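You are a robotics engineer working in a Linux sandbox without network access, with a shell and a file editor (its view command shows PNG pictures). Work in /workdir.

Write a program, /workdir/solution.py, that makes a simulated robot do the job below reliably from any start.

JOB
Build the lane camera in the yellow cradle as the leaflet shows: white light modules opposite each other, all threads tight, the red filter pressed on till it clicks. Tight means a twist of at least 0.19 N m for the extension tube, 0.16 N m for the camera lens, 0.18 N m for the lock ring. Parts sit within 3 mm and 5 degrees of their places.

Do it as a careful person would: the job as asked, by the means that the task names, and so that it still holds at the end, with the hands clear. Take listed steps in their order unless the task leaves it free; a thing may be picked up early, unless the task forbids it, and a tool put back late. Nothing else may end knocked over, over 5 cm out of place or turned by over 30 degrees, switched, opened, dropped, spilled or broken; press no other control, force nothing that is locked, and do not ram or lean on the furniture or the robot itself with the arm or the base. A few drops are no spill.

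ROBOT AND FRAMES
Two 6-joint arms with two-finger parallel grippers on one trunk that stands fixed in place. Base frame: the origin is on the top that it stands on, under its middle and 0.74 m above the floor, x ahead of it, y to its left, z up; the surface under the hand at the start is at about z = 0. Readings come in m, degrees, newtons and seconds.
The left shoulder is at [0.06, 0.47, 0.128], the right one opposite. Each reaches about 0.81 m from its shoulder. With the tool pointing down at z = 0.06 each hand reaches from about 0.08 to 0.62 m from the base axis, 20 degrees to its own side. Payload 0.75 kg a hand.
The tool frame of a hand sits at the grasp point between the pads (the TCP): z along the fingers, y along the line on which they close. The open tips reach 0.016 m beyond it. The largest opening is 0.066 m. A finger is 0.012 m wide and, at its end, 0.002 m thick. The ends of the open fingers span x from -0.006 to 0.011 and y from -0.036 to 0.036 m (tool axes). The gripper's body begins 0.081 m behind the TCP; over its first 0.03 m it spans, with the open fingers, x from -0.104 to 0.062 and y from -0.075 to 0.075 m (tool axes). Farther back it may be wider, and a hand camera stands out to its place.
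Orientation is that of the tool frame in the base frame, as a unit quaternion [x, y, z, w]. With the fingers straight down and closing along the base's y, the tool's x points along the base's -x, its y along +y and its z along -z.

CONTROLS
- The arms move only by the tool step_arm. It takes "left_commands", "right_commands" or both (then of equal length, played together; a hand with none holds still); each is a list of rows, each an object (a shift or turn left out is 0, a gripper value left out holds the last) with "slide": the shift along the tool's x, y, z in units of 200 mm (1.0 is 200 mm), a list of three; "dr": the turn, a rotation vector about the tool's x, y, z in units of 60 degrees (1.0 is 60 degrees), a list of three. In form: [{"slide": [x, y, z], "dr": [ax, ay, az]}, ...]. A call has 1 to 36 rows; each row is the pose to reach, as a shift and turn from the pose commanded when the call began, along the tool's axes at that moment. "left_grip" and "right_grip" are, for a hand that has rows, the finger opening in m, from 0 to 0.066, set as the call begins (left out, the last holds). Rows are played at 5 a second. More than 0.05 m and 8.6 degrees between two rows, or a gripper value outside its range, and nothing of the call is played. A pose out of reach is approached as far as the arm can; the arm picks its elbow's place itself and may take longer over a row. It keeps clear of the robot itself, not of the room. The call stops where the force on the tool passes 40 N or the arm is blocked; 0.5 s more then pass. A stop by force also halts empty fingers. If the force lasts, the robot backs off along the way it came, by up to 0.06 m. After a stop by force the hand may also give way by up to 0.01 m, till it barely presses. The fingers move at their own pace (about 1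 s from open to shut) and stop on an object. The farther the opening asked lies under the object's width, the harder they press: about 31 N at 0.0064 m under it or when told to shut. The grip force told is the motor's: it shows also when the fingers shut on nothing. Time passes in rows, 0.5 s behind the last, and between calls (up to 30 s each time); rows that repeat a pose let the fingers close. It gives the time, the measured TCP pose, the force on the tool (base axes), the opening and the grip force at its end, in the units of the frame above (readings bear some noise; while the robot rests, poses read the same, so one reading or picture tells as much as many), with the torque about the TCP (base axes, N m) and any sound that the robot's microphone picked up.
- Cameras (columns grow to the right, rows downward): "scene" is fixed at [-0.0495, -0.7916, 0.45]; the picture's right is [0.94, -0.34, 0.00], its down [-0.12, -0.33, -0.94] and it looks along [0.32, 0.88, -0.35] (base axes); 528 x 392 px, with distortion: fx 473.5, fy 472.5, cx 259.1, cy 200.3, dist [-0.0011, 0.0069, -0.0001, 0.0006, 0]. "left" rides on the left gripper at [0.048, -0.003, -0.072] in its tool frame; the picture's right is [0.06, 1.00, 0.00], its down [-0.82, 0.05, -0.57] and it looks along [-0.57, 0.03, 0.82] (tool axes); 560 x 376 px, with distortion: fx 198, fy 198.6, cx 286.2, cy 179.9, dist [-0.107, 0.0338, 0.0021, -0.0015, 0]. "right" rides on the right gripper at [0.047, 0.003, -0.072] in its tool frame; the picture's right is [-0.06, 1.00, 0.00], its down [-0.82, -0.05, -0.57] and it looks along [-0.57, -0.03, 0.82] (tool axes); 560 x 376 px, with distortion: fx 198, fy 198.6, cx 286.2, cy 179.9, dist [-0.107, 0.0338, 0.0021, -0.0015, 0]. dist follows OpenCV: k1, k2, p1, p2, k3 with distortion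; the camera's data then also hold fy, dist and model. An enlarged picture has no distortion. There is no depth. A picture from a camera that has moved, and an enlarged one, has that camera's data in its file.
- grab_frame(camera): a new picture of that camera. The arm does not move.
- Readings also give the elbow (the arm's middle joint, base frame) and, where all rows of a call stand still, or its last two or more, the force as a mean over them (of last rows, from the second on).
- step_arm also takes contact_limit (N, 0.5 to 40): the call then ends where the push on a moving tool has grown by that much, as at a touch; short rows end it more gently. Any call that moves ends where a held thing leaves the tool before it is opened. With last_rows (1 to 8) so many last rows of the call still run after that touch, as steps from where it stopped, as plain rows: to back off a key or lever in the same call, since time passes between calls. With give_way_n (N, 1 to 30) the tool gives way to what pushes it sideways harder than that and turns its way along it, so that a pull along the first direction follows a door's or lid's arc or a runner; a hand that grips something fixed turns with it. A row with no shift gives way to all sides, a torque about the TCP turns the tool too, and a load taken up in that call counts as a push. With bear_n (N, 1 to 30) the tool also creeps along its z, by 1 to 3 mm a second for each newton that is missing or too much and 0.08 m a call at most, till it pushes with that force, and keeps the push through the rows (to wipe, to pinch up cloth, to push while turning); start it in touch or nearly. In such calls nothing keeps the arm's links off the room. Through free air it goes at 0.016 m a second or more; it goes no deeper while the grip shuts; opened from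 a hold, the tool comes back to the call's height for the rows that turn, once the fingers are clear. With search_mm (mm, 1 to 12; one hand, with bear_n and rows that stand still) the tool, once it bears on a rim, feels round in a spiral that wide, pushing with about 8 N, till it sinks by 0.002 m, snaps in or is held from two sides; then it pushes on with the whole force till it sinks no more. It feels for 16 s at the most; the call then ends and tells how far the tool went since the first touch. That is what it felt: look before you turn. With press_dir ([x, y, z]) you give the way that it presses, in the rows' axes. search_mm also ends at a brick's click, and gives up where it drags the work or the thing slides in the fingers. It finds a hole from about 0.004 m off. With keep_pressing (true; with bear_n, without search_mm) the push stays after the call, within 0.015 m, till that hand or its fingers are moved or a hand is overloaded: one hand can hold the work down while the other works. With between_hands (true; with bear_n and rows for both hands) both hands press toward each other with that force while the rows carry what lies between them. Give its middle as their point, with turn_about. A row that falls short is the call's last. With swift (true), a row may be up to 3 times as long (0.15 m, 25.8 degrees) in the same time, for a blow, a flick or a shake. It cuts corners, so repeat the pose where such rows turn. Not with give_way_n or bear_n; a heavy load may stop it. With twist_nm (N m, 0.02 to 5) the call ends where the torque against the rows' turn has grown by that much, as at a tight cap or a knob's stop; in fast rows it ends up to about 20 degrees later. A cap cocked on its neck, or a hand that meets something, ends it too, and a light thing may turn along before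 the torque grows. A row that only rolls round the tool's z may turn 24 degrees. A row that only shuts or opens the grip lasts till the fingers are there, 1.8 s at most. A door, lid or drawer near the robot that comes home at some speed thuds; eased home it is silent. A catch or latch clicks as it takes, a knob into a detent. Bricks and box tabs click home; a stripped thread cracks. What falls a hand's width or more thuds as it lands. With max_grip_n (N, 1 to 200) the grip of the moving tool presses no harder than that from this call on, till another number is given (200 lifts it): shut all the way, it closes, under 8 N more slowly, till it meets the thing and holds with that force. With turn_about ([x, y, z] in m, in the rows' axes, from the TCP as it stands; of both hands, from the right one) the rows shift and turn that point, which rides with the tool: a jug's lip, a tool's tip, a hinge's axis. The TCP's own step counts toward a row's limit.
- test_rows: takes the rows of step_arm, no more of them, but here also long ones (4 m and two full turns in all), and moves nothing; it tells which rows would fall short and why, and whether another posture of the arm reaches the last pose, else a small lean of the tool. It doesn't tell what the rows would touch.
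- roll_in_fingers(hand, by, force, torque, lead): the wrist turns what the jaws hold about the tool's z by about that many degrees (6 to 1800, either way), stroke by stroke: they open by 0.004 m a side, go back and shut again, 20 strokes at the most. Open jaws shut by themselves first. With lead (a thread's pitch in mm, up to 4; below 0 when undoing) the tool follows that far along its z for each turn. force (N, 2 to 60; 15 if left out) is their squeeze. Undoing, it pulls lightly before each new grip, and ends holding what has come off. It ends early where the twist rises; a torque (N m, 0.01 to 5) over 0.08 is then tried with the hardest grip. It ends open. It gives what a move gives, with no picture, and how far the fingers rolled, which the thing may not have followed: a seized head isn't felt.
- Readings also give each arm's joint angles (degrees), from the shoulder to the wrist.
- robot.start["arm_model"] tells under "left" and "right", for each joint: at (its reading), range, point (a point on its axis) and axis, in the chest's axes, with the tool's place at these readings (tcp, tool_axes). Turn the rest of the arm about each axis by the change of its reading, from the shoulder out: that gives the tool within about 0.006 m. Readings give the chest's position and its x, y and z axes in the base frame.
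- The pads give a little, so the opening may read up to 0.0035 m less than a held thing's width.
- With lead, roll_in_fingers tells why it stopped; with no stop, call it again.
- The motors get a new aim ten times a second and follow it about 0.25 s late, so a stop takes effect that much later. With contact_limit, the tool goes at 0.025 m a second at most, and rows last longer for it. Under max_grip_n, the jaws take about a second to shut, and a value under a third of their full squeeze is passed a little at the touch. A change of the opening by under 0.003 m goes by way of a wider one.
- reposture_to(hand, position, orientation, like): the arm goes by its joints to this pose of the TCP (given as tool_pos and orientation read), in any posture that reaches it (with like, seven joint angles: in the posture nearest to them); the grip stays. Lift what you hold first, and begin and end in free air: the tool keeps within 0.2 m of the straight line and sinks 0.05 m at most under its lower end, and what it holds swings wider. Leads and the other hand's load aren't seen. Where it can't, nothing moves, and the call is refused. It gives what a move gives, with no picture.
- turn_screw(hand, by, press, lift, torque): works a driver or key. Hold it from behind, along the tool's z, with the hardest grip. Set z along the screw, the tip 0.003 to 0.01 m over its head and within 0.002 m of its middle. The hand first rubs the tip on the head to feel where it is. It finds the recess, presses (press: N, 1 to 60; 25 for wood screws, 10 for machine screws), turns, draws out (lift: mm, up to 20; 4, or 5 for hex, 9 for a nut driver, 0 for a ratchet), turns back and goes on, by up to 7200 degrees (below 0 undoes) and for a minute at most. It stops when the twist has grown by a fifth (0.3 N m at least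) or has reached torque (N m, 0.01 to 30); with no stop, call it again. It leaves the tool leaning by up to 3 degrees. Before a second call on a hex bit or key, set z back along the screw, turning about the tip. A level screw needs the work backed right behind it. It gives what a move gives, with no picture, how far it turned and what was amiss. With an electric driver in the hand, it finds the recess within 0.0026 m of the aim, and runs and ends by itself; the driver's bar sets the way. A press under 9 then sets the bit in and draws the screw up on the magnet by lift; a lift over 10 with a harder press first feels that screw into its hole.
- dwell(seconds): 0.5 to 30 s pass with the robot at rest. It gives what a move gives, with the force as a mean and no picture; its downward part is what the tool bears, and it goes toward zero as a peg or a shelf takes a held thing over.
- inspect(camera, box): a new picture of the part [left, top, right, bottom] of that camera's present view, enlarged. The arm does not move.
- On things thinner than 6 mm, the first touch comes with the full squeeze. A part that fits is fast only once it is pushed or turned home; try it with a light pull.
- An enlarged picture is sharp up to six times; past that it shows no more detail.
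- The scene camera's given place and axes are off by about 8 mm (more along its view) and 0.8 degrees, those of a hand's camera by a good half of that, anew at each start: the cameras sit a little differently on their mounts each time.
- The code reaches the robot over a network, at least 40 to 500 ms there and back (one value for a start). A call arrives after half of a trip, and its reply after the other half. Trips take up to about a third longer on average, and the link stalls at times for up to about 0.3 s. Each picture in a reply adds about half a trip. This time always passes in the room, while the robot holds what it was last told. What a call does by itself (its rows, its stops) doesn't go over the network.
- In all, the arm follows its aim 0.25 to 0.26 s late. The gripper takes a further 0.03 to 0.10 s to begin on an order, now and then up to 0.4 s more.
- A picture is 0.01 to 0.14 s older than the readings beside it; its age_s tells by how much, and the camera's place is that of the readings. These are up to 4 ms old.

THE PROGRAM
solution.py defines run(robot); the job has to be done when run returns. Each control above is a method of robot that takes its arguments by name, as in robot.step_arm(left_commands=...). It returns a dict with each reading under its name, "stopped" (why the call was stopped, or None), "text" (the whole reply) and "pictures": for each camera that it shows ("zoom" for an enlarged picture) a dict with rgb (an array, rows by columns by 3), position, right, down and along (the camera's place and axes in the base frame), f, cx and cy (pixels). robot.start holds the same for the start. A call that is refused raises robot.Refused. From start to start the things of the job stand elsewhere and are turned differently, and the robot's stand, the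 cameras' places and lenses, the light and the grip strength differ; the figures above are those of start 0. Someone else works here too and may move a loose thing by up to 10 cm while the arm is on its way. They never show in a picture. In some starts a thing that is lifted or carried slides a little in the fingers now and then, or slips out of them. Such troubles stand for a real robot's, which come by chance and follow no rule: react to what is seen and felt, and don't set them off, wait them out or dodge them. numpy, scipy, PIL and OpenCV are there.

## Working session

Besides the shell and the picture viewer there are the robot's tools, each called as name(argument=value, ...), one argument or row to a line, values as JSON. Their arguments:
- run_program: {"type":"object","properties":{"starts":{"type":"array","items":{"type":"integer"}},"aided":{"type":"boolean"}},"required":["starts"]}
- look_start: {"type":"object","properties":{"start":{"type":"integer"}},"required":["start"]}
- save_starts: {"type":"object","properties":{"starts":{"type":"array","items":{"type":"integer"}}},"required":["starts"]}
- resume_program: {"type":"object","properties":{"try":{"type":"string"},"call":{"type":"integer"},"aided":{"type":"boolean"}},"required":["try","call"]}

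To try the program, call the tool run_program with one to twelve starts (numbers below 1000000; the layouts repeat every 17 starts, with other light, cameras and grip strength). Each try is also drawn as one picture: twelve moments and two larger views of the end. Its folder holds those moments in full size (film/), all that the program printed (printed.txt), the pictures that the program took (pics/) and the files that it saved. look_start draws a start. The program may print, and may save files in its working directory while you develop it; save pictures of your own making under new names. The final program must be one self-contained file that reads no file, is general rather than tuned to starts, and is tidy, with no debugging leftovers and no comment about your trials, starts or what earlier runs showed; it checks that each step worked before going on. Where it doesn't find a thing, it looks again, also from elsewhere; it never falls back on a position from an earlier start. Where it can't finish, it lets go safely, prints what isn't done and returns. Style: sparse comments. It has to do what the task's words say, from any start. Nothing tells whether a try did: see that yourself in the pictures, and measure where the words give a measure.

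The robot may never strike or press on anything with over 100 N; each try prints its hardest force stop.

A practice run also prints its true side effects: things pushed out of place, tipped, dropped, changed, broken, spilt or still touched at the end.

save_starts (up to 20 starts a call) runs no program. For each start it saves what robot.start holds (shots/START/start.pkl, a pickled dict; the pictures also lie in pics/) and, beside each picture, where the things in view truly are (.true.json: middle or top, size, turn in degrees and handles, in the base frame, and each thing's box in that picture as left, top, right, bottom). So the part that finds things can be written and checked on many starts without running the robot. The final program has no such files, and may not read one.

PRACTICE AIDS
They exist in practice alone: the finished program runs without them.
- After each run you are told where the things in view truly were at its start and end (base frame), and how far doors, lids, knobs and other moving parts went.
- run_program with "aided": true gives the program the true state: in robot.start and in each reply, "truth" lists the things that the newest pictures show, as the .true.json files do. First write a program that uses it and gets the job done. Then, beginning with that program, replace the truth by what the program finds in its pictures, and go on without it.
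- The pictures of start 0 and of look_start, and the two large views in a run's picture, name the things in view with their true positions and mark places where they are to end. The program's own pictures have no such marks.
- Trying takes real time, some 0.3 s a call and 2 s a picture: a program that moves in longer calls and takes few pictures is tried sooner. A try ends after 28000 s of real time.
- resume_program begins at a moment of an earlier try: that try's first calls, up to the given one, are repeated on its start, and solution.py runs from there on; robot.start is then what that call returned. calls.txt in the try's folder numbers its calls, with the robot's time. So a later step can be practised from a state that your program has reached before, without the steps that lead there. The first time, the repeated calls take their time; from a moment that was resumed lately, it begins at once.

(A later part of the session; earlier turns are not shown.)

```bash
cd /workdir && cat src/g_spot.py src/f_plan.py
```

```text
def tints(view):
    """Redness, yellowness and lightness of each pixel, on a log scale."""
    c = np.log(cv2.GaussianBlur(view.rgb.astype(np.float32), (0, 0), 0.8) + 6)
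    return np.dstack([c[..., 0] - c[..., 1], c[..., 1] - c[..., 2], c.mean(2)])


def bench_tint(view):
    """The commonest tint of the bench before the robot."""
    uv = view.project(np.array([(x, y, 0) for x in np.arange(0.08, 0.42, 0.005) for y in np.arange(-0.4, 0.4, 0.005)]))
    found = view.at(tints(view), uv[view.sees(uv)])
    return np.median(found[found[:, 2] > np.median(found[:, 2]) - 0.5], axis=0)


def colours(view, wood):
    """Masks of the bare bench and of a few plain colours."""
    tint = tints(view)
    red, yellow, light = np.moveaxis(tint, 2, 0)

    def like(reference, slack):
        d = tint - reference
        return (np.hypot(d[..., 0] / 0.06, d[..., 1] / 0.09) < slack) & (d[..., 2] > -0.65 * slack) & view.clear
    first = like(wood, 1.3).astype(np.float32)
    size = (int(view.f[0] / 8) * 2 + 1,) * 2
    local = (cv2.blur(tint * first[..., None], size) + 0.05 * wood) / (cv2.blur(first, size)[..., None] + 0.05)
    return dict(bare=like(local, 1.0), red=red > 0.42, yellow=(yellow > 0.5) & (red < 0.42),
                blue=(red < -0.15) & (yellow < -0.15), dark=light < wood[2] - 0.8,
                pale=(light > wood[2] - 0.3) & (red < 0.1) & (yellow < 0.15))


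def blobs(view, masks):
    """Pixel outlines of whatever stands on the bench, could be one of the things, and isn't known yet."""
    square, background = np.ones((3, 3), np.uint8), masks['bare'] | masks['part'] | masks['plate']
    inside = cv2.erode(np.pad(view.clear[1:-1, 1:-1], 1).astype(np.uint8), square, iterations=2) > 0

    def split(mask):
        mask = cv2.morphologyEx(mask.astype(np.uint8), cv2.MORPH_CLOSE, square)
        labels, n = ndimage.label(cv2.morphologyEx(mask, cv2.MORPH_OPEN, square))
        for k in range(1, n + 1):
            if (labels == k).sum() > 20:
                yield labels == k

    def outline(mask):
        rim = (cv2.dilate(mask.astype(np.uint8), square, iterations=2) > 0) & ~mask
        uv = cv2.convexHull(np.argwhere(mask)[:, ::-1].astype(np.int32))[:, 0].astype(float)
        X = view.on_plane(uv, 0.01)
        x, y, _ = X.mean(0)
        width = np.linalg.norm(X[:, None] - X, axis=2).max()
        apart = background[rim].mean() > 0.35 and inside[rim].mean() > 0.7
        near = 0 < x < 0.66 and abs(y) < 0.66 and trunk(X).min() > -0.01
        return [(width, uv)] if apart and near and 0.012 < width < 0.27 else []
    found = []
    for mask in split(inside & ~background):
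        found += outline(mask) or [blob for part in split(mask & ~masks['pale']) for blob in outline(part)]
    return [uv for _, uv in sorted(found, key=lambda blob: -blob[0])]


def rests(kind, p):
    """The ways in which a thing may rest at p, each as a list of poses."""
    shape = SHAPES[kind]
    step = max(2.5 * MM / shape.radius, 0.12)
    ways = [[frame(p, rotz(a)) for a in (np.arange(0, 2 * np.pi / shape.fold, step) if shape.fold else [0])]]
    if kind in ('body', 'tube', 'lens', 'red', 'white', 'filter'):
        lying = frame(PARTS[kind].half * MM * UP, expm([0, np.pi / 2, 0])) @ frame(-shape.middle)
        ways.append([frame(p, rotz(a)) @ lying for a in np.arange(0, 2 * np.pi, step)])
    return ways


def rest_sigma(T, flat=True):
    """How far a thing that rests at about T may be from there; flat if it has the bare bench to itself."""
    if abs(T[2, 2]) < 0.7:
        return spread((20, 20, 4), (5, 5, 10))
    return spread((20, 20, 0.2), (0.3, 0.3, 10)) if flat else spread((20, 20, 4), (4, 4, 10))


def appearance(view, masks, shape, T):
    """The share of each mask on a shape at T and just round it, and how much of the shape is in view."""
    X, eye, back = apply(T, shape.points), view.T[:3, 3], inv(T)
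    scale = view.scale(X.mean(0))
    rim = view.hull(X, 5 * MM * scale + 1) & ~view.hull(X, 2 * MM * scale + 1) & view.clear
    uv = np.argwhere(view.hull(X) & view.clear)[:, ::-1].astype(float)
    if len(uv) < 30 or not rim.any():
        return dict.fromkeys(masks, 0.0), dict.fromkeys(masks, 0.0), 0.0
    uv = uv[::len(uv) // 500 + 1]
    solid = shape.hides(apply(back, eye + view.rays(uv)), apply(back, eye))
    uv = uv[solid] if solid.sum() > 10 else uv
    return ({name: view.at(mask, uv).mean() for name, mask in masks.items()},
            {name: mask[rim].mean() for name, mask in masks.items()}, view.sees(view.project(X)).mean())


# A colour that each thing shows, and its least share.
TELLTALES = {'cradle': ('yellow', 0.1), 'body': ('blue', 0.15), 'lens': ('dark', 0.35), 'ring': ('yellow', 0.25),
             'filter': ('red', 0.08), 'red': ('red', 0.12), 'white': ('pale', 0.2)}


def identify(view, masks, outline, S, others, flat):
    """The thing that best explains what is new within outline: its score, kind, and rough and fitted poses."""
    width = np.linalg.norm(outline[:, None] - outline, axis=2).max()
    p = (outline.min(0) + outline.max(0)) / 2 * [1, 1, 0]
    new = view.hull(outline, 3) & view.clear & ~masks['bare'] & ~masks['part']
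    area = view.scale(p) ** -2
    tried = []
    for kind, shape in SHAPES.items():
        colour, least = TELLTALES.get(kind, (None, 0))
        size = shape.radius ** 2
        if shape.radius > 0.8 * width + 0.006 or new.sum() * area < 0.6 * size \
                or colour and (new & masks[colour]).sum() * area < least * size \
                or kind not in PARTS and any(shape is other for other, _ in others):
            continue
        grain = max(MM, shape.radius / 20)
        for poses in rests(kind, p):
            score, rough = search(view, shape, poses, max(width / 2 - 0.5 * shape.radius, 0) + 0.012, (), grain, new)
            tried.append((score, kind, rough, grain))
    best = (0.0, None, None, None)
    for _, kind, rough, grain in sorted(tried, key=lambda t: -t[0] * (1 + 8 * SHAPES[t[1]].radius))[:6]:
        prior = S + np.diag(rest_sigma(rough, kind not in PARTS or flat(rough[:3, 3])) ** 2)
        T, _, met = fit(view, SHAPES[kind], rough, rough, prior, others, grain)
        on, rim, whole = appearance(view, masks, SHAPES[kind], T)
        colour, least = TELLTALES.get(kind, ('bare', 0))
        if on[colour] < least or kind in ('white', 'tube') and max(on['red'], on['blue']) > 0.05:
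            continue
        plain = not upright(T) and kind in ('white', 'tube')
        apart = (rim['bare'] / 0.85) ** 2 if plain else min(rim['bare'] + rim['part'] + rim['plate'], 1) / 0.6
        score = met * np.prod(np.minimum([(1 - on['bare']) / 0.6, (1 - on['part']) / 0.6, apart, whole / 0.7], 1))
        score *= (1 if upright(T) else 0.9) * (1.35 if kind == 'lens' else 1.25 if kind == 'body' and upright(T) else 1)
        if score > best[0]:
            best = (score, kind, rough, T)
    return best


class Clutter:
    """Whatever else stands on the bench, carved from pictures that show the bare bench past it."""
    CELL, CORNER, COUNT = 0.005, np.array([0.02, -0.66, 0.0]), (140, 265, 60)

    def __init__(self, sights, known):
        self.grid = grid = np.moveaxis(np.indices(self.COUNT[:2] + (1,)), 0, -1)[:, :, 0] * self.CELL + self.CORNER
        unknown = (self.away(known) > 0.012) & (trunk(grid.reshape(-1, 3)).reshape(self.COUNT[:2]) > 0.03)
        blocked, height = unknown.copy(), np.zeros(self.COUNT[:2])
        for z in np.arange(0, 0.275, 0.01):
            X = grid[blocked] + z * UP
            free, shown = np.zeros((2, len(X)))
            for view, bare in sights:
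                uv = view.project(X)
                ok = view.sees(uv) & ((X - view.T[:3, 3]) @ view.T[:3, 2] > 0.05)
                free += ok & view.at(bare, uv)
                shown += ok
            blocked[blocked] = (free < np.where(shown > 3, 2, 1)) & ((shown > 0) | (z < 0.1))
            if z == 0:
                blocked = ndimage.binary_opening(blocked, np.ones((2, 2)))
                footprint = ndimage.binary_closing(np.pad(blocked, 3, 'edge'), np.ones((5, 5)))[3:-3, 3:-3] & unknown
            height[blocked] = z + 0.01
        self.height = self.slope_leaflets(ndimage.maximum_filter(height, 7) * footprint, grid)
        self.erase(known)

    def away(self, known):
        return np.min([known(self.grid.reshape(-1, 3) + z * UP) for z in (0.003, 0.015)], axis=0).reshape(self.COUNT[:2])

    def erase(self, known):
        """Drop what is no more than known things and their shadows."""
        away = self.away(known)
        labels, n = ndimage.label((self.height > 0) & (away > 0.01))
        self.height *= np.r_[False, ndimage.maximum(away, labels, np.arange(1, n + 1)) > 0.035][labels]
        solid = self.height[..., None] > np.arange(self.COUNT[2]) * self.CELL
        self.gaps = ndimage.distance_transform_edt(~solid) * self.CELL - self.CELL / 2

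    def slope_leaflets(self, height, grid):
        """Tall things with a long straight foot that faces the robot are leaflets, which lean back from it."""
        foot = grid[1:][(height[1:] > 0) & (height[:-1] == 0) & (grid[1:, :, 0] > 0.35)]
        backs = np.array([rotz(a)[:, 0] for a in np.radians(np.arange(-30, 30.1, 0.5))])
        sloped = height.copy()
        for _ in range(4 if len(foot) else 0):
            offsets = backs @ foot.T
            inliers = np.abs(offsets[:, :, None] - offsets[:, None, :]) < 0.004
            k, i = np.unravel_index(inliers.sum(2).argmax(), offsets.shape)
            line, foot = foot[inliers[k, i]], foot[np.abs(offsets[k] - offsets[k, i]) > 0.01]
            line = line[np.argsort(line[:, 1])]
            for run in np.split(line, np.flatnonzero(np.diff(line[:, 1]) > 0.08) + 1):
                s, d = (grid - run[0]) @ np.cross(UP, backs[k]), (grid - run.mean(0)) @ backs[k]
                front = (s > -0.03) & (s < np.linalg.norm(run[-1] - run[0]) + 0.03) & (d > -0.01) & (d < 0.1) & (height > 0)
                if len(run) * self.CELL > 0.2 and (height[front] > 0.15).mean() > 0.6:
                    sloped[front] = np.minimum(sloped, 2.8 * np.maximum(d, 0.005))[front]
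            if not len(foot):
                break
        return sloped

    def __call__(self, X):
        cells = (X - self.CORNER) / self.CELL
        outside = np.linalg.norm(cells - cells.clip(0, np.array(self.COUNT) - 1), axis=1) * self.CELL
        return np.hypot(ndimage.map_coordinates(self.gaps, cells.T, order=1, mode='nearest').clip(0), outside)


def opening(kind):
    return min(2 * PARTS[kind].half * MM + 0.012, 0.066)


def upright(T):
    return T[2, 2] > 0.7


def hold_pose(kind, T, yaw, pitch):
    """The tool's pose round a part that rests at T; yaw is rounded to what the part allows."""
    part = PARTS[kind]
    if not upright(T):
        yaw += wrap(bearing(T[:3, 2]) - yaw, np.pi) if T[2, 2] > -0.7 else 0
        return down(apply(T, part.waist * MM * UP), yaw, pitch) @ frame([-0.003, 0, -0.0096])
    if kind == 'body':
        yaw += wrap(bearing(T[:3, 0]) - yaw, np.pi / 2)
    tool = down(apply(T, (part.tips + 4 + (kind not in COLOURS) * 4 * abs(np.sin(pitch))) * MM * UP), yaw, pitch)
    if T[2, 2] < np.cos(np.radians(3)):
        tool = frame(tool[:3, 3], align(UP, T[:3, 2]) @ tool[:3, :3])
    return tool @ frame([0 if kind in TIGHT and not pitch else -0.003, 0, -0.0116])


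def carry_pose(local, foot, yaw, axis=UP):
    """The tool's pose, heading for yaw, that brings a part held at local to foot with its axis along axis."""
    R = down(foot, yaw)[:3, :3]
    R = expm(R[:, 1] * np.arctan2(np.cross(R @ local[:3, 2], axis) @ R[:, 1], (R @ local[:3, 2]) @ axis)) @ R
    R = align(R @ local[:3, 2], axis) @ R
    return frame(foot - R @ local[:3, 3], R)


def headroom(kind, T):
    """How far the tool rises from its hold till the finger tips are well over the part."""
    part = PARTS[kind]
    return ((part.height - part.tips if upright(T) else part.half + 6) + 12) * MM


class Room:
    """What an arm has to keep clear of: placed shapes, and other things as distance functions."""

    def __init__(self, solids, fixed):
        self.solids, self.fixed = [(shape, inv(T)) for shape, T in solids], fixed
        self.middles = np.reshape([apply(T, shape.middle) for shape, T in solids], (-1, 3))
        self.radii = np.array([shape.radius for shape, _ in solids])

    def distance(self, X):
        return np.minimum(self.aside(X), X[:, 2])

    def aside(self, X):
        """Distance from everything but the bench's top."""
        d = cdist(self.middles, X) - self.radii[:, None]
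        for k in np.flatnonzero(d.min(1) < 0.03):
            shape, back = self.solids[k]
            d[k] = shape.distance(apply(back, X))
        return np.vstack([d] + [f(X) for f in self.fixed]).min(0)

    def gap(self, arm, q, hand):
        """The least spare room round the hand (points and their needs) and the forearm."""
        points, needs = hand
        joints = arm.chain.forward(q)[1]
        links = np.linspace(joints[2], joints[4], 7)[1:]
        return min((self.distance(apply(arm.pose(q), points)) - needs).min(), self.distance(links).min() - 0.045)


def trunk(X):
    """Distance from the robot's post and from the feet of its arms."""
    lean = np.maximum(X[:, 2] - 0.08, 0) * 0.3
    post = np.hypot(X[:, 0] + lean, X[:, 1]) - np.where(X[:, 2] < 0.11, 0.05, 0.035)
    foot = np.hypot(X[:, 0] - 0.06, np.abs(X[:, 1]) - 0.47)
    return np.min([post, np.maximum(foot - 0.1, X[:, 2] - 0.16)], axis=0)


def laden(arm, width=None):
    """The hand's points together with those of what it holds."""
    points, needs = hand_cloud(arm.width if width is None else width)
    if arm.held is None:
        return points, needs
    load = apply(arm.held.local, arm.held.shape.points[::3])
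    return np.vstack([points, load]), np.r_[needs, np.zeros(len(load))]


def raised(arm, q, z):
    """Joints that lift the tool to z, drawn in towards the shoulder where its reach demands."""
    T = arm.pose(q)
    if z <= T[2, 3]:
        return q
    T = frame((z - T[2, 3]) * UP) @ T
    inward = unit((arm.shoulder - apply(T, np.array([0, 0, -0.2]))) * [1, 1, 0])
    while arm.stretch(T) > 0.6:
        T = frame(0.005 * inward) @ T
    return arm.solve(T, q)[0]


def route(arm, goal, room, low=0.0):
    """Joint positions that lead to goal by the lowest way with room to spare, and what it lacks."""
    hand = laden(arm)
    ends = [(arm.pose(q)[:3, 3], room.gap(arm, q, hand)) for q in (arm.q, goal)]
    low = max(low, min(p[2] for p, _ in ends))
    best = (np.inf, None)
    for tuck in (False, True):
        for z in np.arange(low, 0.31, 0.025):
            corners = [raised(arm, arm.q, z), raised(arm, goal, z), goal]
            if tuck:
                middle = (corners[0] + corners[1]) / 2
                T = arm.pose(middle)
                corners.insert(1, arm.solve(frame(-0.12 * unit((T[:3, 3] - arm.shoulder) * [1, 1, 0])) @ T, middle)[0])
            lack = 0.0
            for q in arm.spaced(corners, 0.015):
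                here = arm.pose(q)[:3, 3]
                need = min([0.025] + [gap - MM + 0.25 * np.linalg.norm((here - p)[:2]) for p, gap in ends])
                lack = max(lack, need - room.gap(arm, q, hand))
                if lack >= best[0]:
                    break
            if lack < best[0]:
                best = (lack, corners)
            if lack <= 0:
                return best[1], 0.0
    return best[1], best[0]


def cheapest(options):
    return min((o for o in options if o[0] < np.inf), key=lambda o: o[0], default=None)


def stance(arm, poses, kind, room, rise):
    """The cost and key of the best of the poses {key: T} to stand at with open fingers and rise from, or None."""
    points, needs = hand_cloud(opening(kind))
    upper, options = points[:, 2] < 0.008, []
    for key, T in poses.items():
        stretch = max(arm.stretch(T), arm.stretch(frame(rise * UP) @ T))
        if stretch < 0.602:
            options.append((0.15 * arm.guess(T)[5] ** 2 + 3 * (1 + T[2, 2]) + np.exp((stretch - 0.595) / 0.012), key))
    best = None
    for cost, key in sorted(options, key=lambda o: o[0]):
        if best and cost > best[0] - 0.1:
            break
        X = apply(poses[key], points)
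        gaps = room.distance(X) - needs
        if gaps.min() < -MM or gaps[upper].min() < 0:
            continue
        over = room.distance(np.vstack([X[upper] + k * rise * UP for k in (0.5, 1)])) - np.tile(needs[upper], 2)
        gap = min(gaps[upper].min(), over.min())
        cost += 3 * np.exp(-gap / 0.006)
        q = arm.posture(poses[key]) if gap > 0 and not (best and cost > best[0]) else None
        if q is not None and room.gap(arm, q, (points, needs)) >= -MM and arm.reaches(frame(rise * UP) @ poses[key]):
            best = cheapest([(cost + 2 * q[3] ** 2, key)] + [best] * bool(best))
    return best
```

```bash
cd /workdir && cat src/c_parts.py src/d_world.py src/e_arm.py
```

```text
def cradle_shape():
    s = Shape(2).rect(45, 60, 8, 24).rect(32, 32, 28.2).rect(32, 32, 8).rect(22.8, 22.8, 8)
    for x in (-1, 1):
        for y in (-1, 1):
            s.circle(4.9, 9.2, (33.1 * x, 49.3 * y), 16).line([32 * x, 32 * y, 8], [32 * x, 32 * y, 28], 6)
    for lo, hi in (([-32, -32], [-23, 32]), ([23, -32], [32, 32]), ([-32, -32], [32, -23]), ([-32, 23], [32, 32])):
        s.box(lo + [0], hi + [27])
    return s.box([-45, -60, 0], [45, 60, 8])


def body_shape():
    s = Shape(4).rect(22, 22, 46.2).rect(22, 22, 0).circle(17.4, 52).circle(13.05, 52).circle(17.4, 46.2)
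    for x in (-22, 22):
        for y in (-22, 22):
            s.line([x, y, 0], [x, y, 46], 10)
    return s.box([-22, -22, 0], [22, 22, 46.2]).tube(13, 17.4, 46, 52)


POCKETS = [(38.65 * np.cos(k * np.pi / 3), 38.65 * np.sin(k * np.pi / 3)) for k in range(6)]


def housing_shape():
    s = Shape(6).circle(54, 13.7, n=100).circle(54, 0, n=100).circle(22.9, 28).circle(15.55, 28).circle(22.9, 13.7)
    for at in POCKETS:
        s.circle(10.4, 13.7, at, 30)
    return s.tube(15.5, 54, 0, 13.7).tube(15.5, 22.9, 0, 28)


def module_shape():
    return Shape().circle(10, 19.1).circle(7.8, 20.1).circle(4.8, 20.3).circle(10, 0).tube(0, 10, 0, 19.2, 10)


def holder_shape(hx, hy, z, r, holes):
    s = Shape(2).rect(hx, hy, z, 40).box([-hx, -hy, 0], [hx, hy, z])
    for at in holes:
        s.circle(r, z, at, 20)
    return s


SHAPES = {
    'module holder': holder_shape(44, 70, 9, 11.5, [(x, y) for x in (-25, 25) for y in (-50, 0, 50)]),
    'optics holder': holder_shape(32, 108, 10, 14, [(0, -74), (0, 0), (0, 74)]),
    'cradle': cradle_shape(),
    'body': body_shape(),
    'tube': Shape().circle(16.9, 23).circle(13.9, 23).circle(10.25, 17.4).circle(17, 5.2)
    .tube(13.9, 16.9, 5.2, 23, 6).tube(10.25, 17, 5.2, 17.4),
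    'lens': Shape(dark=True).circle(14.7, 88).circle(11.7, 88).circle(15, 81.8).circle(21, 29.6).circle(21, 8.6)
    .circle(20, 17.5).circle(20, 19.7).circle(12.5, 0).tube(0, 15, 31, 87.4, 24).tube(0, 21, 8.6, 17.4, 6)
    .tube(0, 21, 20.5, 29.6, 6).tube(0, 20, 5.5, 31).tube(0, 12.5, 0, 5.5).tube(0, 14.7, 31, 88),
    'housing': housing_shape(),
    'red': module_shape(),
    'white': module_shape(),
    'cover': Shape().circle(54, 3.5, n=100).circle(50.5, 3.5, n=100).circle(23.9, 15).circle(16.4, 15)
    .circle(23.9, 3.5).circle(16.4, 0).tube(16.4, 23.9, 0, 15).pane(54, 0, 3.5),
    'ring': Shape().circle(21.85, 13).circle(15.7, 13).circle(15.8, 0).circle(22, 0).tube(15.8, 22, 0, 13, 5),
    'filter': Shape().circle(15.7, 17).circle(12.5, 15.9).circle(16, 5.5).tube(0, 16, 5.5, 15.8, 5),
}

# Sizes in mm: height; the finger tips' height over the foot, half the width held there, and the height that is held
# when the part lies; the part that it goes on, its foot's height on that one, how far it slides home, how much of that
# it has to be screwed or pressed, and its play.
Part = namedtuple('Part', 'name height tips half waist base seat entry fast play')
PARTS = {
    'body': Part('camera body', 52, 28, 22, 28, 'cradle', 8, 20.2, 0, 0.5),
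    'tube': Part('extension tube', 23, 9, 17, 13, 'body', 47.3, 4.9, 2.4, 0.15),
    'lens': Part('camera lens', 88, 10, 21, 26, 'tube', 17.7, 5.3, 2.4, 0.15),
    'housing': Part('ring light housing', 28, 16.5, 22.9, 20, 'lens', 31, 57, 0, 0.3),
    'white': Part('white light module', 22.5, 12.5, 10, 12, 'housing', 5, 8.7, 0, 0.3),
    'red': Part('red light module', 22.5, 12.5, 10, 12, 'housing', 5, 8.7, 0, 0.3),
    'cover': Part('window cover', 15, 6, 23.9, 9, 'lens', 59, 29, 0, 0.7),
    'ring': Part('lock ring', 13, 3.5, 22, 6.5, 'lens', 74, 14, 2.4, 0.3),
    'filter': Part('red filter', 17, 8, 16, 11, 'lens', 82.5, 5.5, 2, 0.2),
}
ORDER = ['body', 'tube', 'lens', 'housing'] + 2 * ['white'] + 4 * ['red'] + ['cover', 'ring', 'filter']
COLOURS = ('white', 'red')
TIGHT = {'tube': 0.19, 'lens': 0.16, 'ring': 0.18}
THREAD = np.radians(1080)


def finger_edges(width):
    """The straight edges of both fingers, in the tool's frame."""
    s = Shape()
    for side in (-1, 1):
        near, far, up = np.array([[7.85, -0.05, 15.6], [-1.2, -0.1, 15.5], [-12.4, 3.0, -15]]) + [0, width * 500, 0]
        s.line(near * [1, side, 1], far * [1, side, 1], 12).line(far * [1, side, 1], up * [1, side, 1], 24)
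    return s


def finger_hull(width, side, steps=2):
    """Points round one finger, from its tip to its root."""
    tip = np.array([[x, y, 15.6] for x in (-1.2, 3.3, 7.9) for y in (0, 1.5)])
    root = np.array([[x, y, -45] for x in (-24, 3, 30) for y in (3, 24)])
    t = np.linspace(0, 1, steps)[:, None, None]
    return (((tip + t * (root - tip)).reshape(-1, 3) + [0, width * 500, 0]) * [1, side, 1]) * MM


@lru_cache
def hand_cloud(width):
    """Points on the gripper in the tool's frame, and the room that each one needs."""
    fingers = np.vstack([finger_hull(width, side, 9) for side in (-1, 1)])
    blocks = [((-22, 0, 22), np.linspace(-75, 75, 7), (-70, -95)), ((45, 66), (-14, 14), (-66, -92)),
              ((-108, -70, -35), (-26, 0, 26), (-97, -140)), ((-32, 32), (-32, 32), (-120, -160, -200))]
    body = np.array([(x, y, z) for xs, ys, zs in blocks for x in xs for y in ys for z in zs]) * MM
    return np.vstack([fingers, body]), np.r_[1 * MM + (0.0156 - fingers[:, 2]) * 0.06, np.full(len(body), 9 * MM)]


def lever(r):
    """Carries a shift and turn over to a point that lies r away on the same body."""
    A = np.eye(6)
    A[:3, 3:] = np.cross(r, np.eye(3))
    return A


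def both(R):
    return np.kron(np.eye(2), R)


def spread(mm, degrees):
    """Six standard deviations from those of the shift and of the turn."""
    return np.r_[np.broadcast_to(mm, 3) * MM, np.radians(np.broadcast_to(degrees, 3))]


class Item:
    """A thing on the bench. Its pose is kept in the frame of the hand or the part that holds it, if any."""

    def __init__(self, kind, world):
        self.kind, self.shape, self.world = kind, SHAPES[kind], world
        self.span = world.allot(spread(1, 1))
        self.local, self.holder, self.lost = np.eye(4), None, True
        self.turned, self.clicked = 0.0, False

    def pose(self):
        return self.local if self.holder is None else self.holder.pose() @ self.local

    T = property(pose)

    @property
    def p(self):
        return self.T[:3, 3]

    @property
    def fitted(self):
        return isinstance(self.holder, Item)

    def points(self):
        return apply(self.T, self.shape.points)

    def rows(self):
        """How the pose in the base frame depends on the state."""
        A = np.zeros((6, len(self.world.P)))
        if self.holder is None:
            A[:, self.span] = np.eye(6)
            return A
        base = self.holder.pose()
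        A[:, self.span] = both(base[:3, :3])
        return A + lever(self.p - base[:3, 3]) @ self.holder.rows()


class World:
    """One Kalman filter over the errors of both arms, the poses of all things and the sizes they seem to have."""
    MODEL_ERROR = np.diag(spread((0.12, 0.12, 0.2), 0.3) ** 2)

    def __init__(self):
        self.P = np.zeros((0, 0))
        self.arms, self.sizes = [], dict.fromkeys(SHAPES, 0.0)
        self.allot(np.full(len(SHAPES), 0.008))
        self.items = [Item(kind, self) for kind in ['cradle', 'module holder', 'optics holder'] + ORDER]

    def allot(self, sigma):
        n = len(self.P)
        self.P = np.pad(self.P, (0, len(sigma)))
        self.P[n:, n:] = np.diag(np.square(sigma))
        return slice(n, len(self.P))

    def known(self):
        return [item for item in self.items if not item.lost]

    def near(self, p, without=None):
        return [(o.shape, o.T) for o in self.known() if o is not without and np.linalg.norm(o.p - p) < 0.17]

    def assign(self, item, T, sigma, rows=None, holder=None):
        """Give the item a new pose, whose error is rows times the state's error plus sigma."""
        rows = np.zeros((6, len(self.P))) if rows is None else rows
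        cross = rows @ self.P
        own = cross @ rows.T + np.diag(np.square(sigma))
        self.P[item.span], self.P[:, item.span] = cross, cross.T
        self.P[item.span, item.span] = own
        item.local, item.holder, item.lost = T, holder, False

    def loosen(self, item, sigma):
        self.P[item.span, item.span] += np.diag(np.square(sigma))

    def correct(self, A, S, H, change):
        """Take in a fit that moved the quantity A x (covariance S) by change, with information H."""
        gain = self.P @ A.T
        dx = gain @ np.linalg.solve(S, change)
        self.P -= gain @ np.linalg.solve(np.eye(len(S)) + H @ S, H) @ gain.T
        self.P = (self.P + self.P.T) / 2
        for kind, d in zip(SHAPES, dx):
            self.sizes[kind] += d
        for arm in self.arms:
            arm.errors += dx[arm.span]
        for item in self.items:
            item.local = nudge(item.local, dx[item.span])

    def doubt(self, arm, view, T, rows):
        """How the pose T, as the arm's camera sees it, depends on the state, and its covariance."""
        sight = T[:3, 3] - view.T[:3, 3]
        A = rows - lever(sight) @ arm.camera_rows()
        depth = np.r_[0.003 * sight, 0, 0, 0]
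        return A, A @ self.P @ A.T + self.MODEL_ERROR + np.outer(depth, depth)

    def measure(self, arm, view, shape, T, rows, others=(), need=SEEN, start=None):
        """Find a shape expected at T in the arm's picture and learn from it. Gives the match."""
        A, S = self.doubt(arm, view, T, rows)
        found, H, met = locate(view, shape, T, S, others) if start is None else fit(view, shape, start, T, S, others)
        change = diff(found, T)
        if change @ np.linalg.solve(S, change) > 45:
            return min(met, need - 0.01)
        if met >= need:
            self.correct(A, S, H, change)
            view.T = arm.camera()
        return met

    def see(self, arm, view, item, start=None, need=SEEN):
        sight, rows = item.p - view.T[:3, 3], item.rows()
        rows[:3, list(SHAPES).index(item.kind)] = sight
        T = frame(sight * self.sizes[item.kind]) @ item.T
        return self.measure(arm, view, item.shape, T, rows, self.near(item.p, item), need, start)


class Retry(Exception):
    """Something is not as it should be; the step has to be begun again."""


class Impossible(Exception):
    """The job can't be taken any further."""


class Arm:
    """One arm, steered by where its tool is believed to be rather than by where it reads."""
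    FRICTION = np.radians([0.08, 0.45, 0.33, 0.15, 0.17, 0.15])
    WANDER = spread(0.9, 0.2)
    # Joint offsets, the stand, the camera's mount, and what the rest does not explain nearby.
    PRIOR = np.r_[np.radians([1.2, 1.2, 1.2, 2.2, 1.5, 1.5]), spread(3, 0.6), spread((4, 4, 5), 0.5), WANDER]

    def __init__(self, robot, side, world):
        self.robot, self.side, self.world = robot, side, world
        self.chain = Chain(robot.start, side)
        self.shoulder = self.chain.point[1]
        self.whole = View(robot.start['pictures'][side])
        self.nominal_mount = inv(self.chain.tool) @ self.whole.read
        self.errors, self.span = np.zeros(24), world.allot(self.PRIOR)
        self.q, self.pictured, self.lean = self.chain.at, self.chain.at, np.zeros(6)
        self.held, self.calibrated = None, False
        self.note(robot.start)
        world.arms.append(self)

    def stand(self):
        return nudge(frame(self.shoulder), self.errors[6:12]) @ frame(-self.shoulder)

    def pose(self, q=None):
        T = self.chain.forward((self.q if q is None else q) + self.errors[:6])[0]
        return nudge(self.stand() @ T, self.errors[18:])

    def mount(self):
        return nudge(self.nominal_mount, self.errors[12:18])

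    def camera(self):
        return self.pose() @ self.mount()

    def rows(self):
        T, J = self.chain.jacobian(self.q + self.errors[:6])
        A = np.zeros((6, len(self.world.P)))
        A[:, self.span] = np.c_[J, lever(T[:3, 3] - self.shoulder), np.zeros((6, 6)), np.eye(6)]
        return A

    def camera_rows(self):
        R = self.pose()[:3, :3]
        A = lever(R @ self.mount()[:3, 3]) @ self.rows()
        A[:, self.span.start + 12:self.span.start + 18] = both(R)
        return A

    def solve(self, T, q=None):
        """Joint readings at which the tool truly stands at T, and the miss that remains."""
        goal = inv(self.stand()) @ nudge(T, -self.errors[18:])
        q, miss = self.chain.inverse(goal, (self.q if q is None else q) + self.errors[:6])
        return q - self.errors[:6], miss

    def note(self, reply):
        read = frame(reply[self.side + '_tool_pos'], Rot.from_quat(reply[self.side + '_orientation']).as_matrix())
        self.q = self.chain.inverse(read, np.radians(reply[self.side + '_joint angles'])[Chain.USED])[0]
        self.width = reply[self.side + '_width']
        if self.held and self.held.kind == 'filter' and any(sound in reply['text'] for sound in ('snap', 'click')):
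            self.held.clicked = True
        self.reply, self.skew = reply, None
        return reply

    def picture(self, box=None):
        if box is None:
            view = View(self.robot.grab_frame(camera=self.side)['pictures'][self.side])
        else:
            view = View(self.robot.inspect(camera=self.side, box=[int(b) for b in box])['pictures']['zoom'])
        read = view.read @ inv(self.nominal_mount)
        if self.skew is None:
            self.skew = frame(self.reply[self.side + '_tool_pos'] - read[:3, 3])
        self.q = self.chain.inverse(self.skew @ read, self.q)[0]
        keep = np.exp(-np.linalg.norm((self.q - self.pictured) * [1, 1, 1, 0.6, 0.6, 0.4]))
        near, P = slice(self.span.start + 18, self.span.stop), self.world.P
        P[near] *= keep
        P[:, near] *= keep
        P[near, near] += (1 - keep ** 2) * np.diag(self.WANDER ** 2)
        self.errors[18:] *= keep
        self.pictured = self.q
        view.T = self.camera()
        return view

    def guess(self, T):
        """The starting posture, swung and rolled towards the tool pose T."""
        def bearings(pose):
            wrist = apply(pose, np.array([0, 0, -0.2])) - self.shoulder
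            return np.array([np.arctan2(wrist[1], wrist[0]), np.arctan2(-pose[0, 1], pose[1, 1])])
        swing, yaw = wrap(bearings(T) - bearings(self.chain.tool))
        q = self.chain.at.copy()
        q[0] += swing * np.sign(self.chain.axis[0, 2])
        q[5] = wrap(q[5] + (yaw - swing) * np.sign(self.chain.axis[5, 2]))
        return q

    def posture(self, T, bend=15):
        """The natural joint readings for the tool pose T, or None if it is out of reach or bends the wrist too little."""
        if self.stretch(T) > 0.62:
            return None
        q, miss = self.solve(T, self.guess(T))
        room = np.minimum(q - self.chain.range[:, 0], self.chain.range[:, 1] - q)
        return q if miss < 1e-4 and room.min() > np.radians(5) and q[4] > np.radians(bend) else None

    def reaches(self, T):
        return self.stretch(T) < 0.602 and self.posture(T, 0) is not None

    def stretch(self, T):
        return np.linalg.norm(apply(T, np.array([0, 0, -0.2])) - self.shoulder)

    def rows_for(self, path, lean):
        back = inv(self.chain.forward(self.q + self.lean * self.FRICTION)[0])
        steps = [back @ self.chain.forward(q + s * self.FRICTION)[0] for q, s in zip(path, lean)]
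        return [{'slide': (d[:3, 3] / 0.2).tolist(), 'dr': (logm(d[:3, :3]) / np.radians(60)).tolist()} for d in steps]

    def play(self, path, grip=None, **options):
        """Pass through the joint positions in path, leading each joint by its friction."""
        lean, anchor, leans = self.lean, self.q, []
        for q in path:
            moved = np.abs(q - anchor) > self.FRICTION + np.radians(0.1)
            lean = np.where(moved, np.sign(q - anchor), lean)
            anchor = np.where(moved | ((q - anchor) * lean > 0), q, anchor)
            leans.append(lean)
        if grip is not None:
            options[self.side + '_grip'] = float(np.clip(grip, 0, 0.066))
        rows, self.lean = self.rows_for(path, leans), lean
        return self.send(rows, **options)

    def send(self, rows, **options):
        """Play rows. Tells whether the touch or twist that was asked for ended them; any other mishap raises."""
        stopped = self.note(self.robot.step_arm(**{self.side + '_commands': rows}, **options))['stopped'] or ''
        if self.held and ('left the tool' in stopped or self.width < 0.008):
            item, self.held = self.held, None
            self.grip(0.0, 4)
            if self.width > 0.012:
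                self.held = item
                self.world.loosen(item, spread((3, 0.5, 6), (1, 8, 1)))
            else:
                item.local, item.holder, item.lost = item.T, None, True
            raise Retry(f'the {PARTS[item.kind].name} has slipped in the fingers')
        if stopped and 'asked' not in stopped:
            raise Retry(stopped)
        return bool(stopped)

    def roll(self, angle, step, **options):
        """Turn the tool about its own z, by about step for each row."""
        n = min(int(abs(angle) / step) + 1, 36)
        return self.send([{'dr': [0, 0, float(np.degrees(angle) / 60 * k / n)]} for k in range(1, n + 1)], **options)

    def spaced(self, corners, step):
        """Joint positions from the present one through the corners, at most step apart at the tool."""
        path = [self.q]
        for q in corners:
            start = path[-1]
            turn = np.abs(q - start)
            size = max(np.linalg.norm(diff(self.pose(q), self.pose(start))[:3]) / step, turn[0] * 0.55 / step,
                       (turn[3] + abs(q[0] - start[0] - q[5] + start[5]) + abs((q - start)[[1, 2, 4]].sum())) / 0.125)
            path += list(np.linspace(start, q, int(size) + 2)[1:])
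        return path[1:]

    def follow(self, path):
        for i in range(0, len(path), 36):
            self.play(path[i:i + 36])

    def shift(self, d, step=8 * MM, **options):
        """Move straight by d from where the tool stands."""
        here, path = self.pose(), [self.q]
        n = min(int(np.linalg.norm(d) / step) + 1, 36)
        for k in range(1, n + 1):
            path.append(self.solve(frame(np.multiply(d, k / n)) @ here, path[-1])[0])
        return self.play(path[1:], **options)

    def lower(self, depth):
        """Go down till something bears, which is expected after depth."""
        for way in (depth + 0.014, 0.014):
            if self.shift(-way * UP, step=0.0015, contact_limit=5):
                return

    def grip(self, width, rows=1, **options):
        return self.play([self.q] * rows, grip=width, **options)

    def sense(self):
        """The sign with which the last joint turns the tool about its z."""
        return np.sign(self.chain.axis[5] @ self.chain.tool[:3, 2])

    def settle(self, goal, within=0.6 * MM, tries=4, again=True):
        """Come down on goal with every joint running the way it does in a descent, until it is met."""
        q = self.solve(goal)[0]
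        up = self.solve(frame(0.006 * UP) @ goal, q)[0] - q
        up = np.where(up < 0, -1, 1) * np.maximum(np.abs(up), 3.2 * self.FRICTION)
        for k in range(tries):
            e, settled = diff(goal, self.pose()), k or not again
            if settled and np.hypot(*e[:2]) < within and abs(e[2]) < 2 * MM and np.hypot(*e[3:5]) < 0.015:
                break
            aim = q + 0.35 * (self.q - q) * (settled and np.linalg.norm(e[:3]) < 2 * MM)
            self.play(self.spaced([aim + up], 0.02) + [aim + up, aim + up / 2, aim])
        return diff(goal, self.pose())

    def look(self, points=None, margin=0.0):
        """A picture, enlarged round the points if any are given, with the fingers masked out."""
        box = None
        if points is not None:
            self.whole.T = self.camera()
            uv = self.whole.project(points)
            size = np.array([self.whole.w, self.whole.h])
            half = size / 2 * np.clip(((np.ptp(uv, axis=0) + 24 + 2 * margin * self.whole.scale(points.mean(0))) / size).max(), 1 / 5, 1)
            middle = np.clip((uv.min(0) + uv.max(0)) / 2, half, size - half)
            box = np.r_[middle - half, middle + half] if half[0] < 0.4 * size[0] else None
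        view = self.picture(box)
        view.tool, view.jaws = inv(self.mount()), self.width
        for side in (-1, 1):
            view.clear &= ~view.hull(apply(self.pose(), finger_hull(self.width, side, 5)), view.f[0] / 120 + 1)
        return view

    def find_fingers(self, need):
        """Learn where the camera sits on the hand from the finger edges at several openings, if these match."""
        shots = []
        for width in (0.055, 0.03, 0.012):
            self.grip(width, 2)
            shots.append((self.picture([180, 95, 392, 237]), finger_edges(self.width)))
        T, eye = self.pose(), self.camera()
        for view, _ in shots:
            view.T = eye
        S = self.world.doubt(self, shots[0][0], T, self.rows())[1]
        starts = [frame(k * (T - eye)[:3, 3]) @ T for k in np.arange(-0.24, 0.25, 0.03)]
        fits = [fit(*shots[0], search(*shots[0], [start], 0.016)[1], T, S)[0] for start in starts]
        best = max(fits, key=lambda found: sum(search(*shot, [found], 0)[0] for shot in shots))
        self.calibrated = np.mean([fit(*shot, best, T, S)[2] for shot in shots]) > need
        for view, edges in shots if self.calibrated else ():
            view.T = self.camera()
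            self.world.measure(self, view, edges, self.pose(), self.rows(), start=view.T @ inv(eye) @ best)
```

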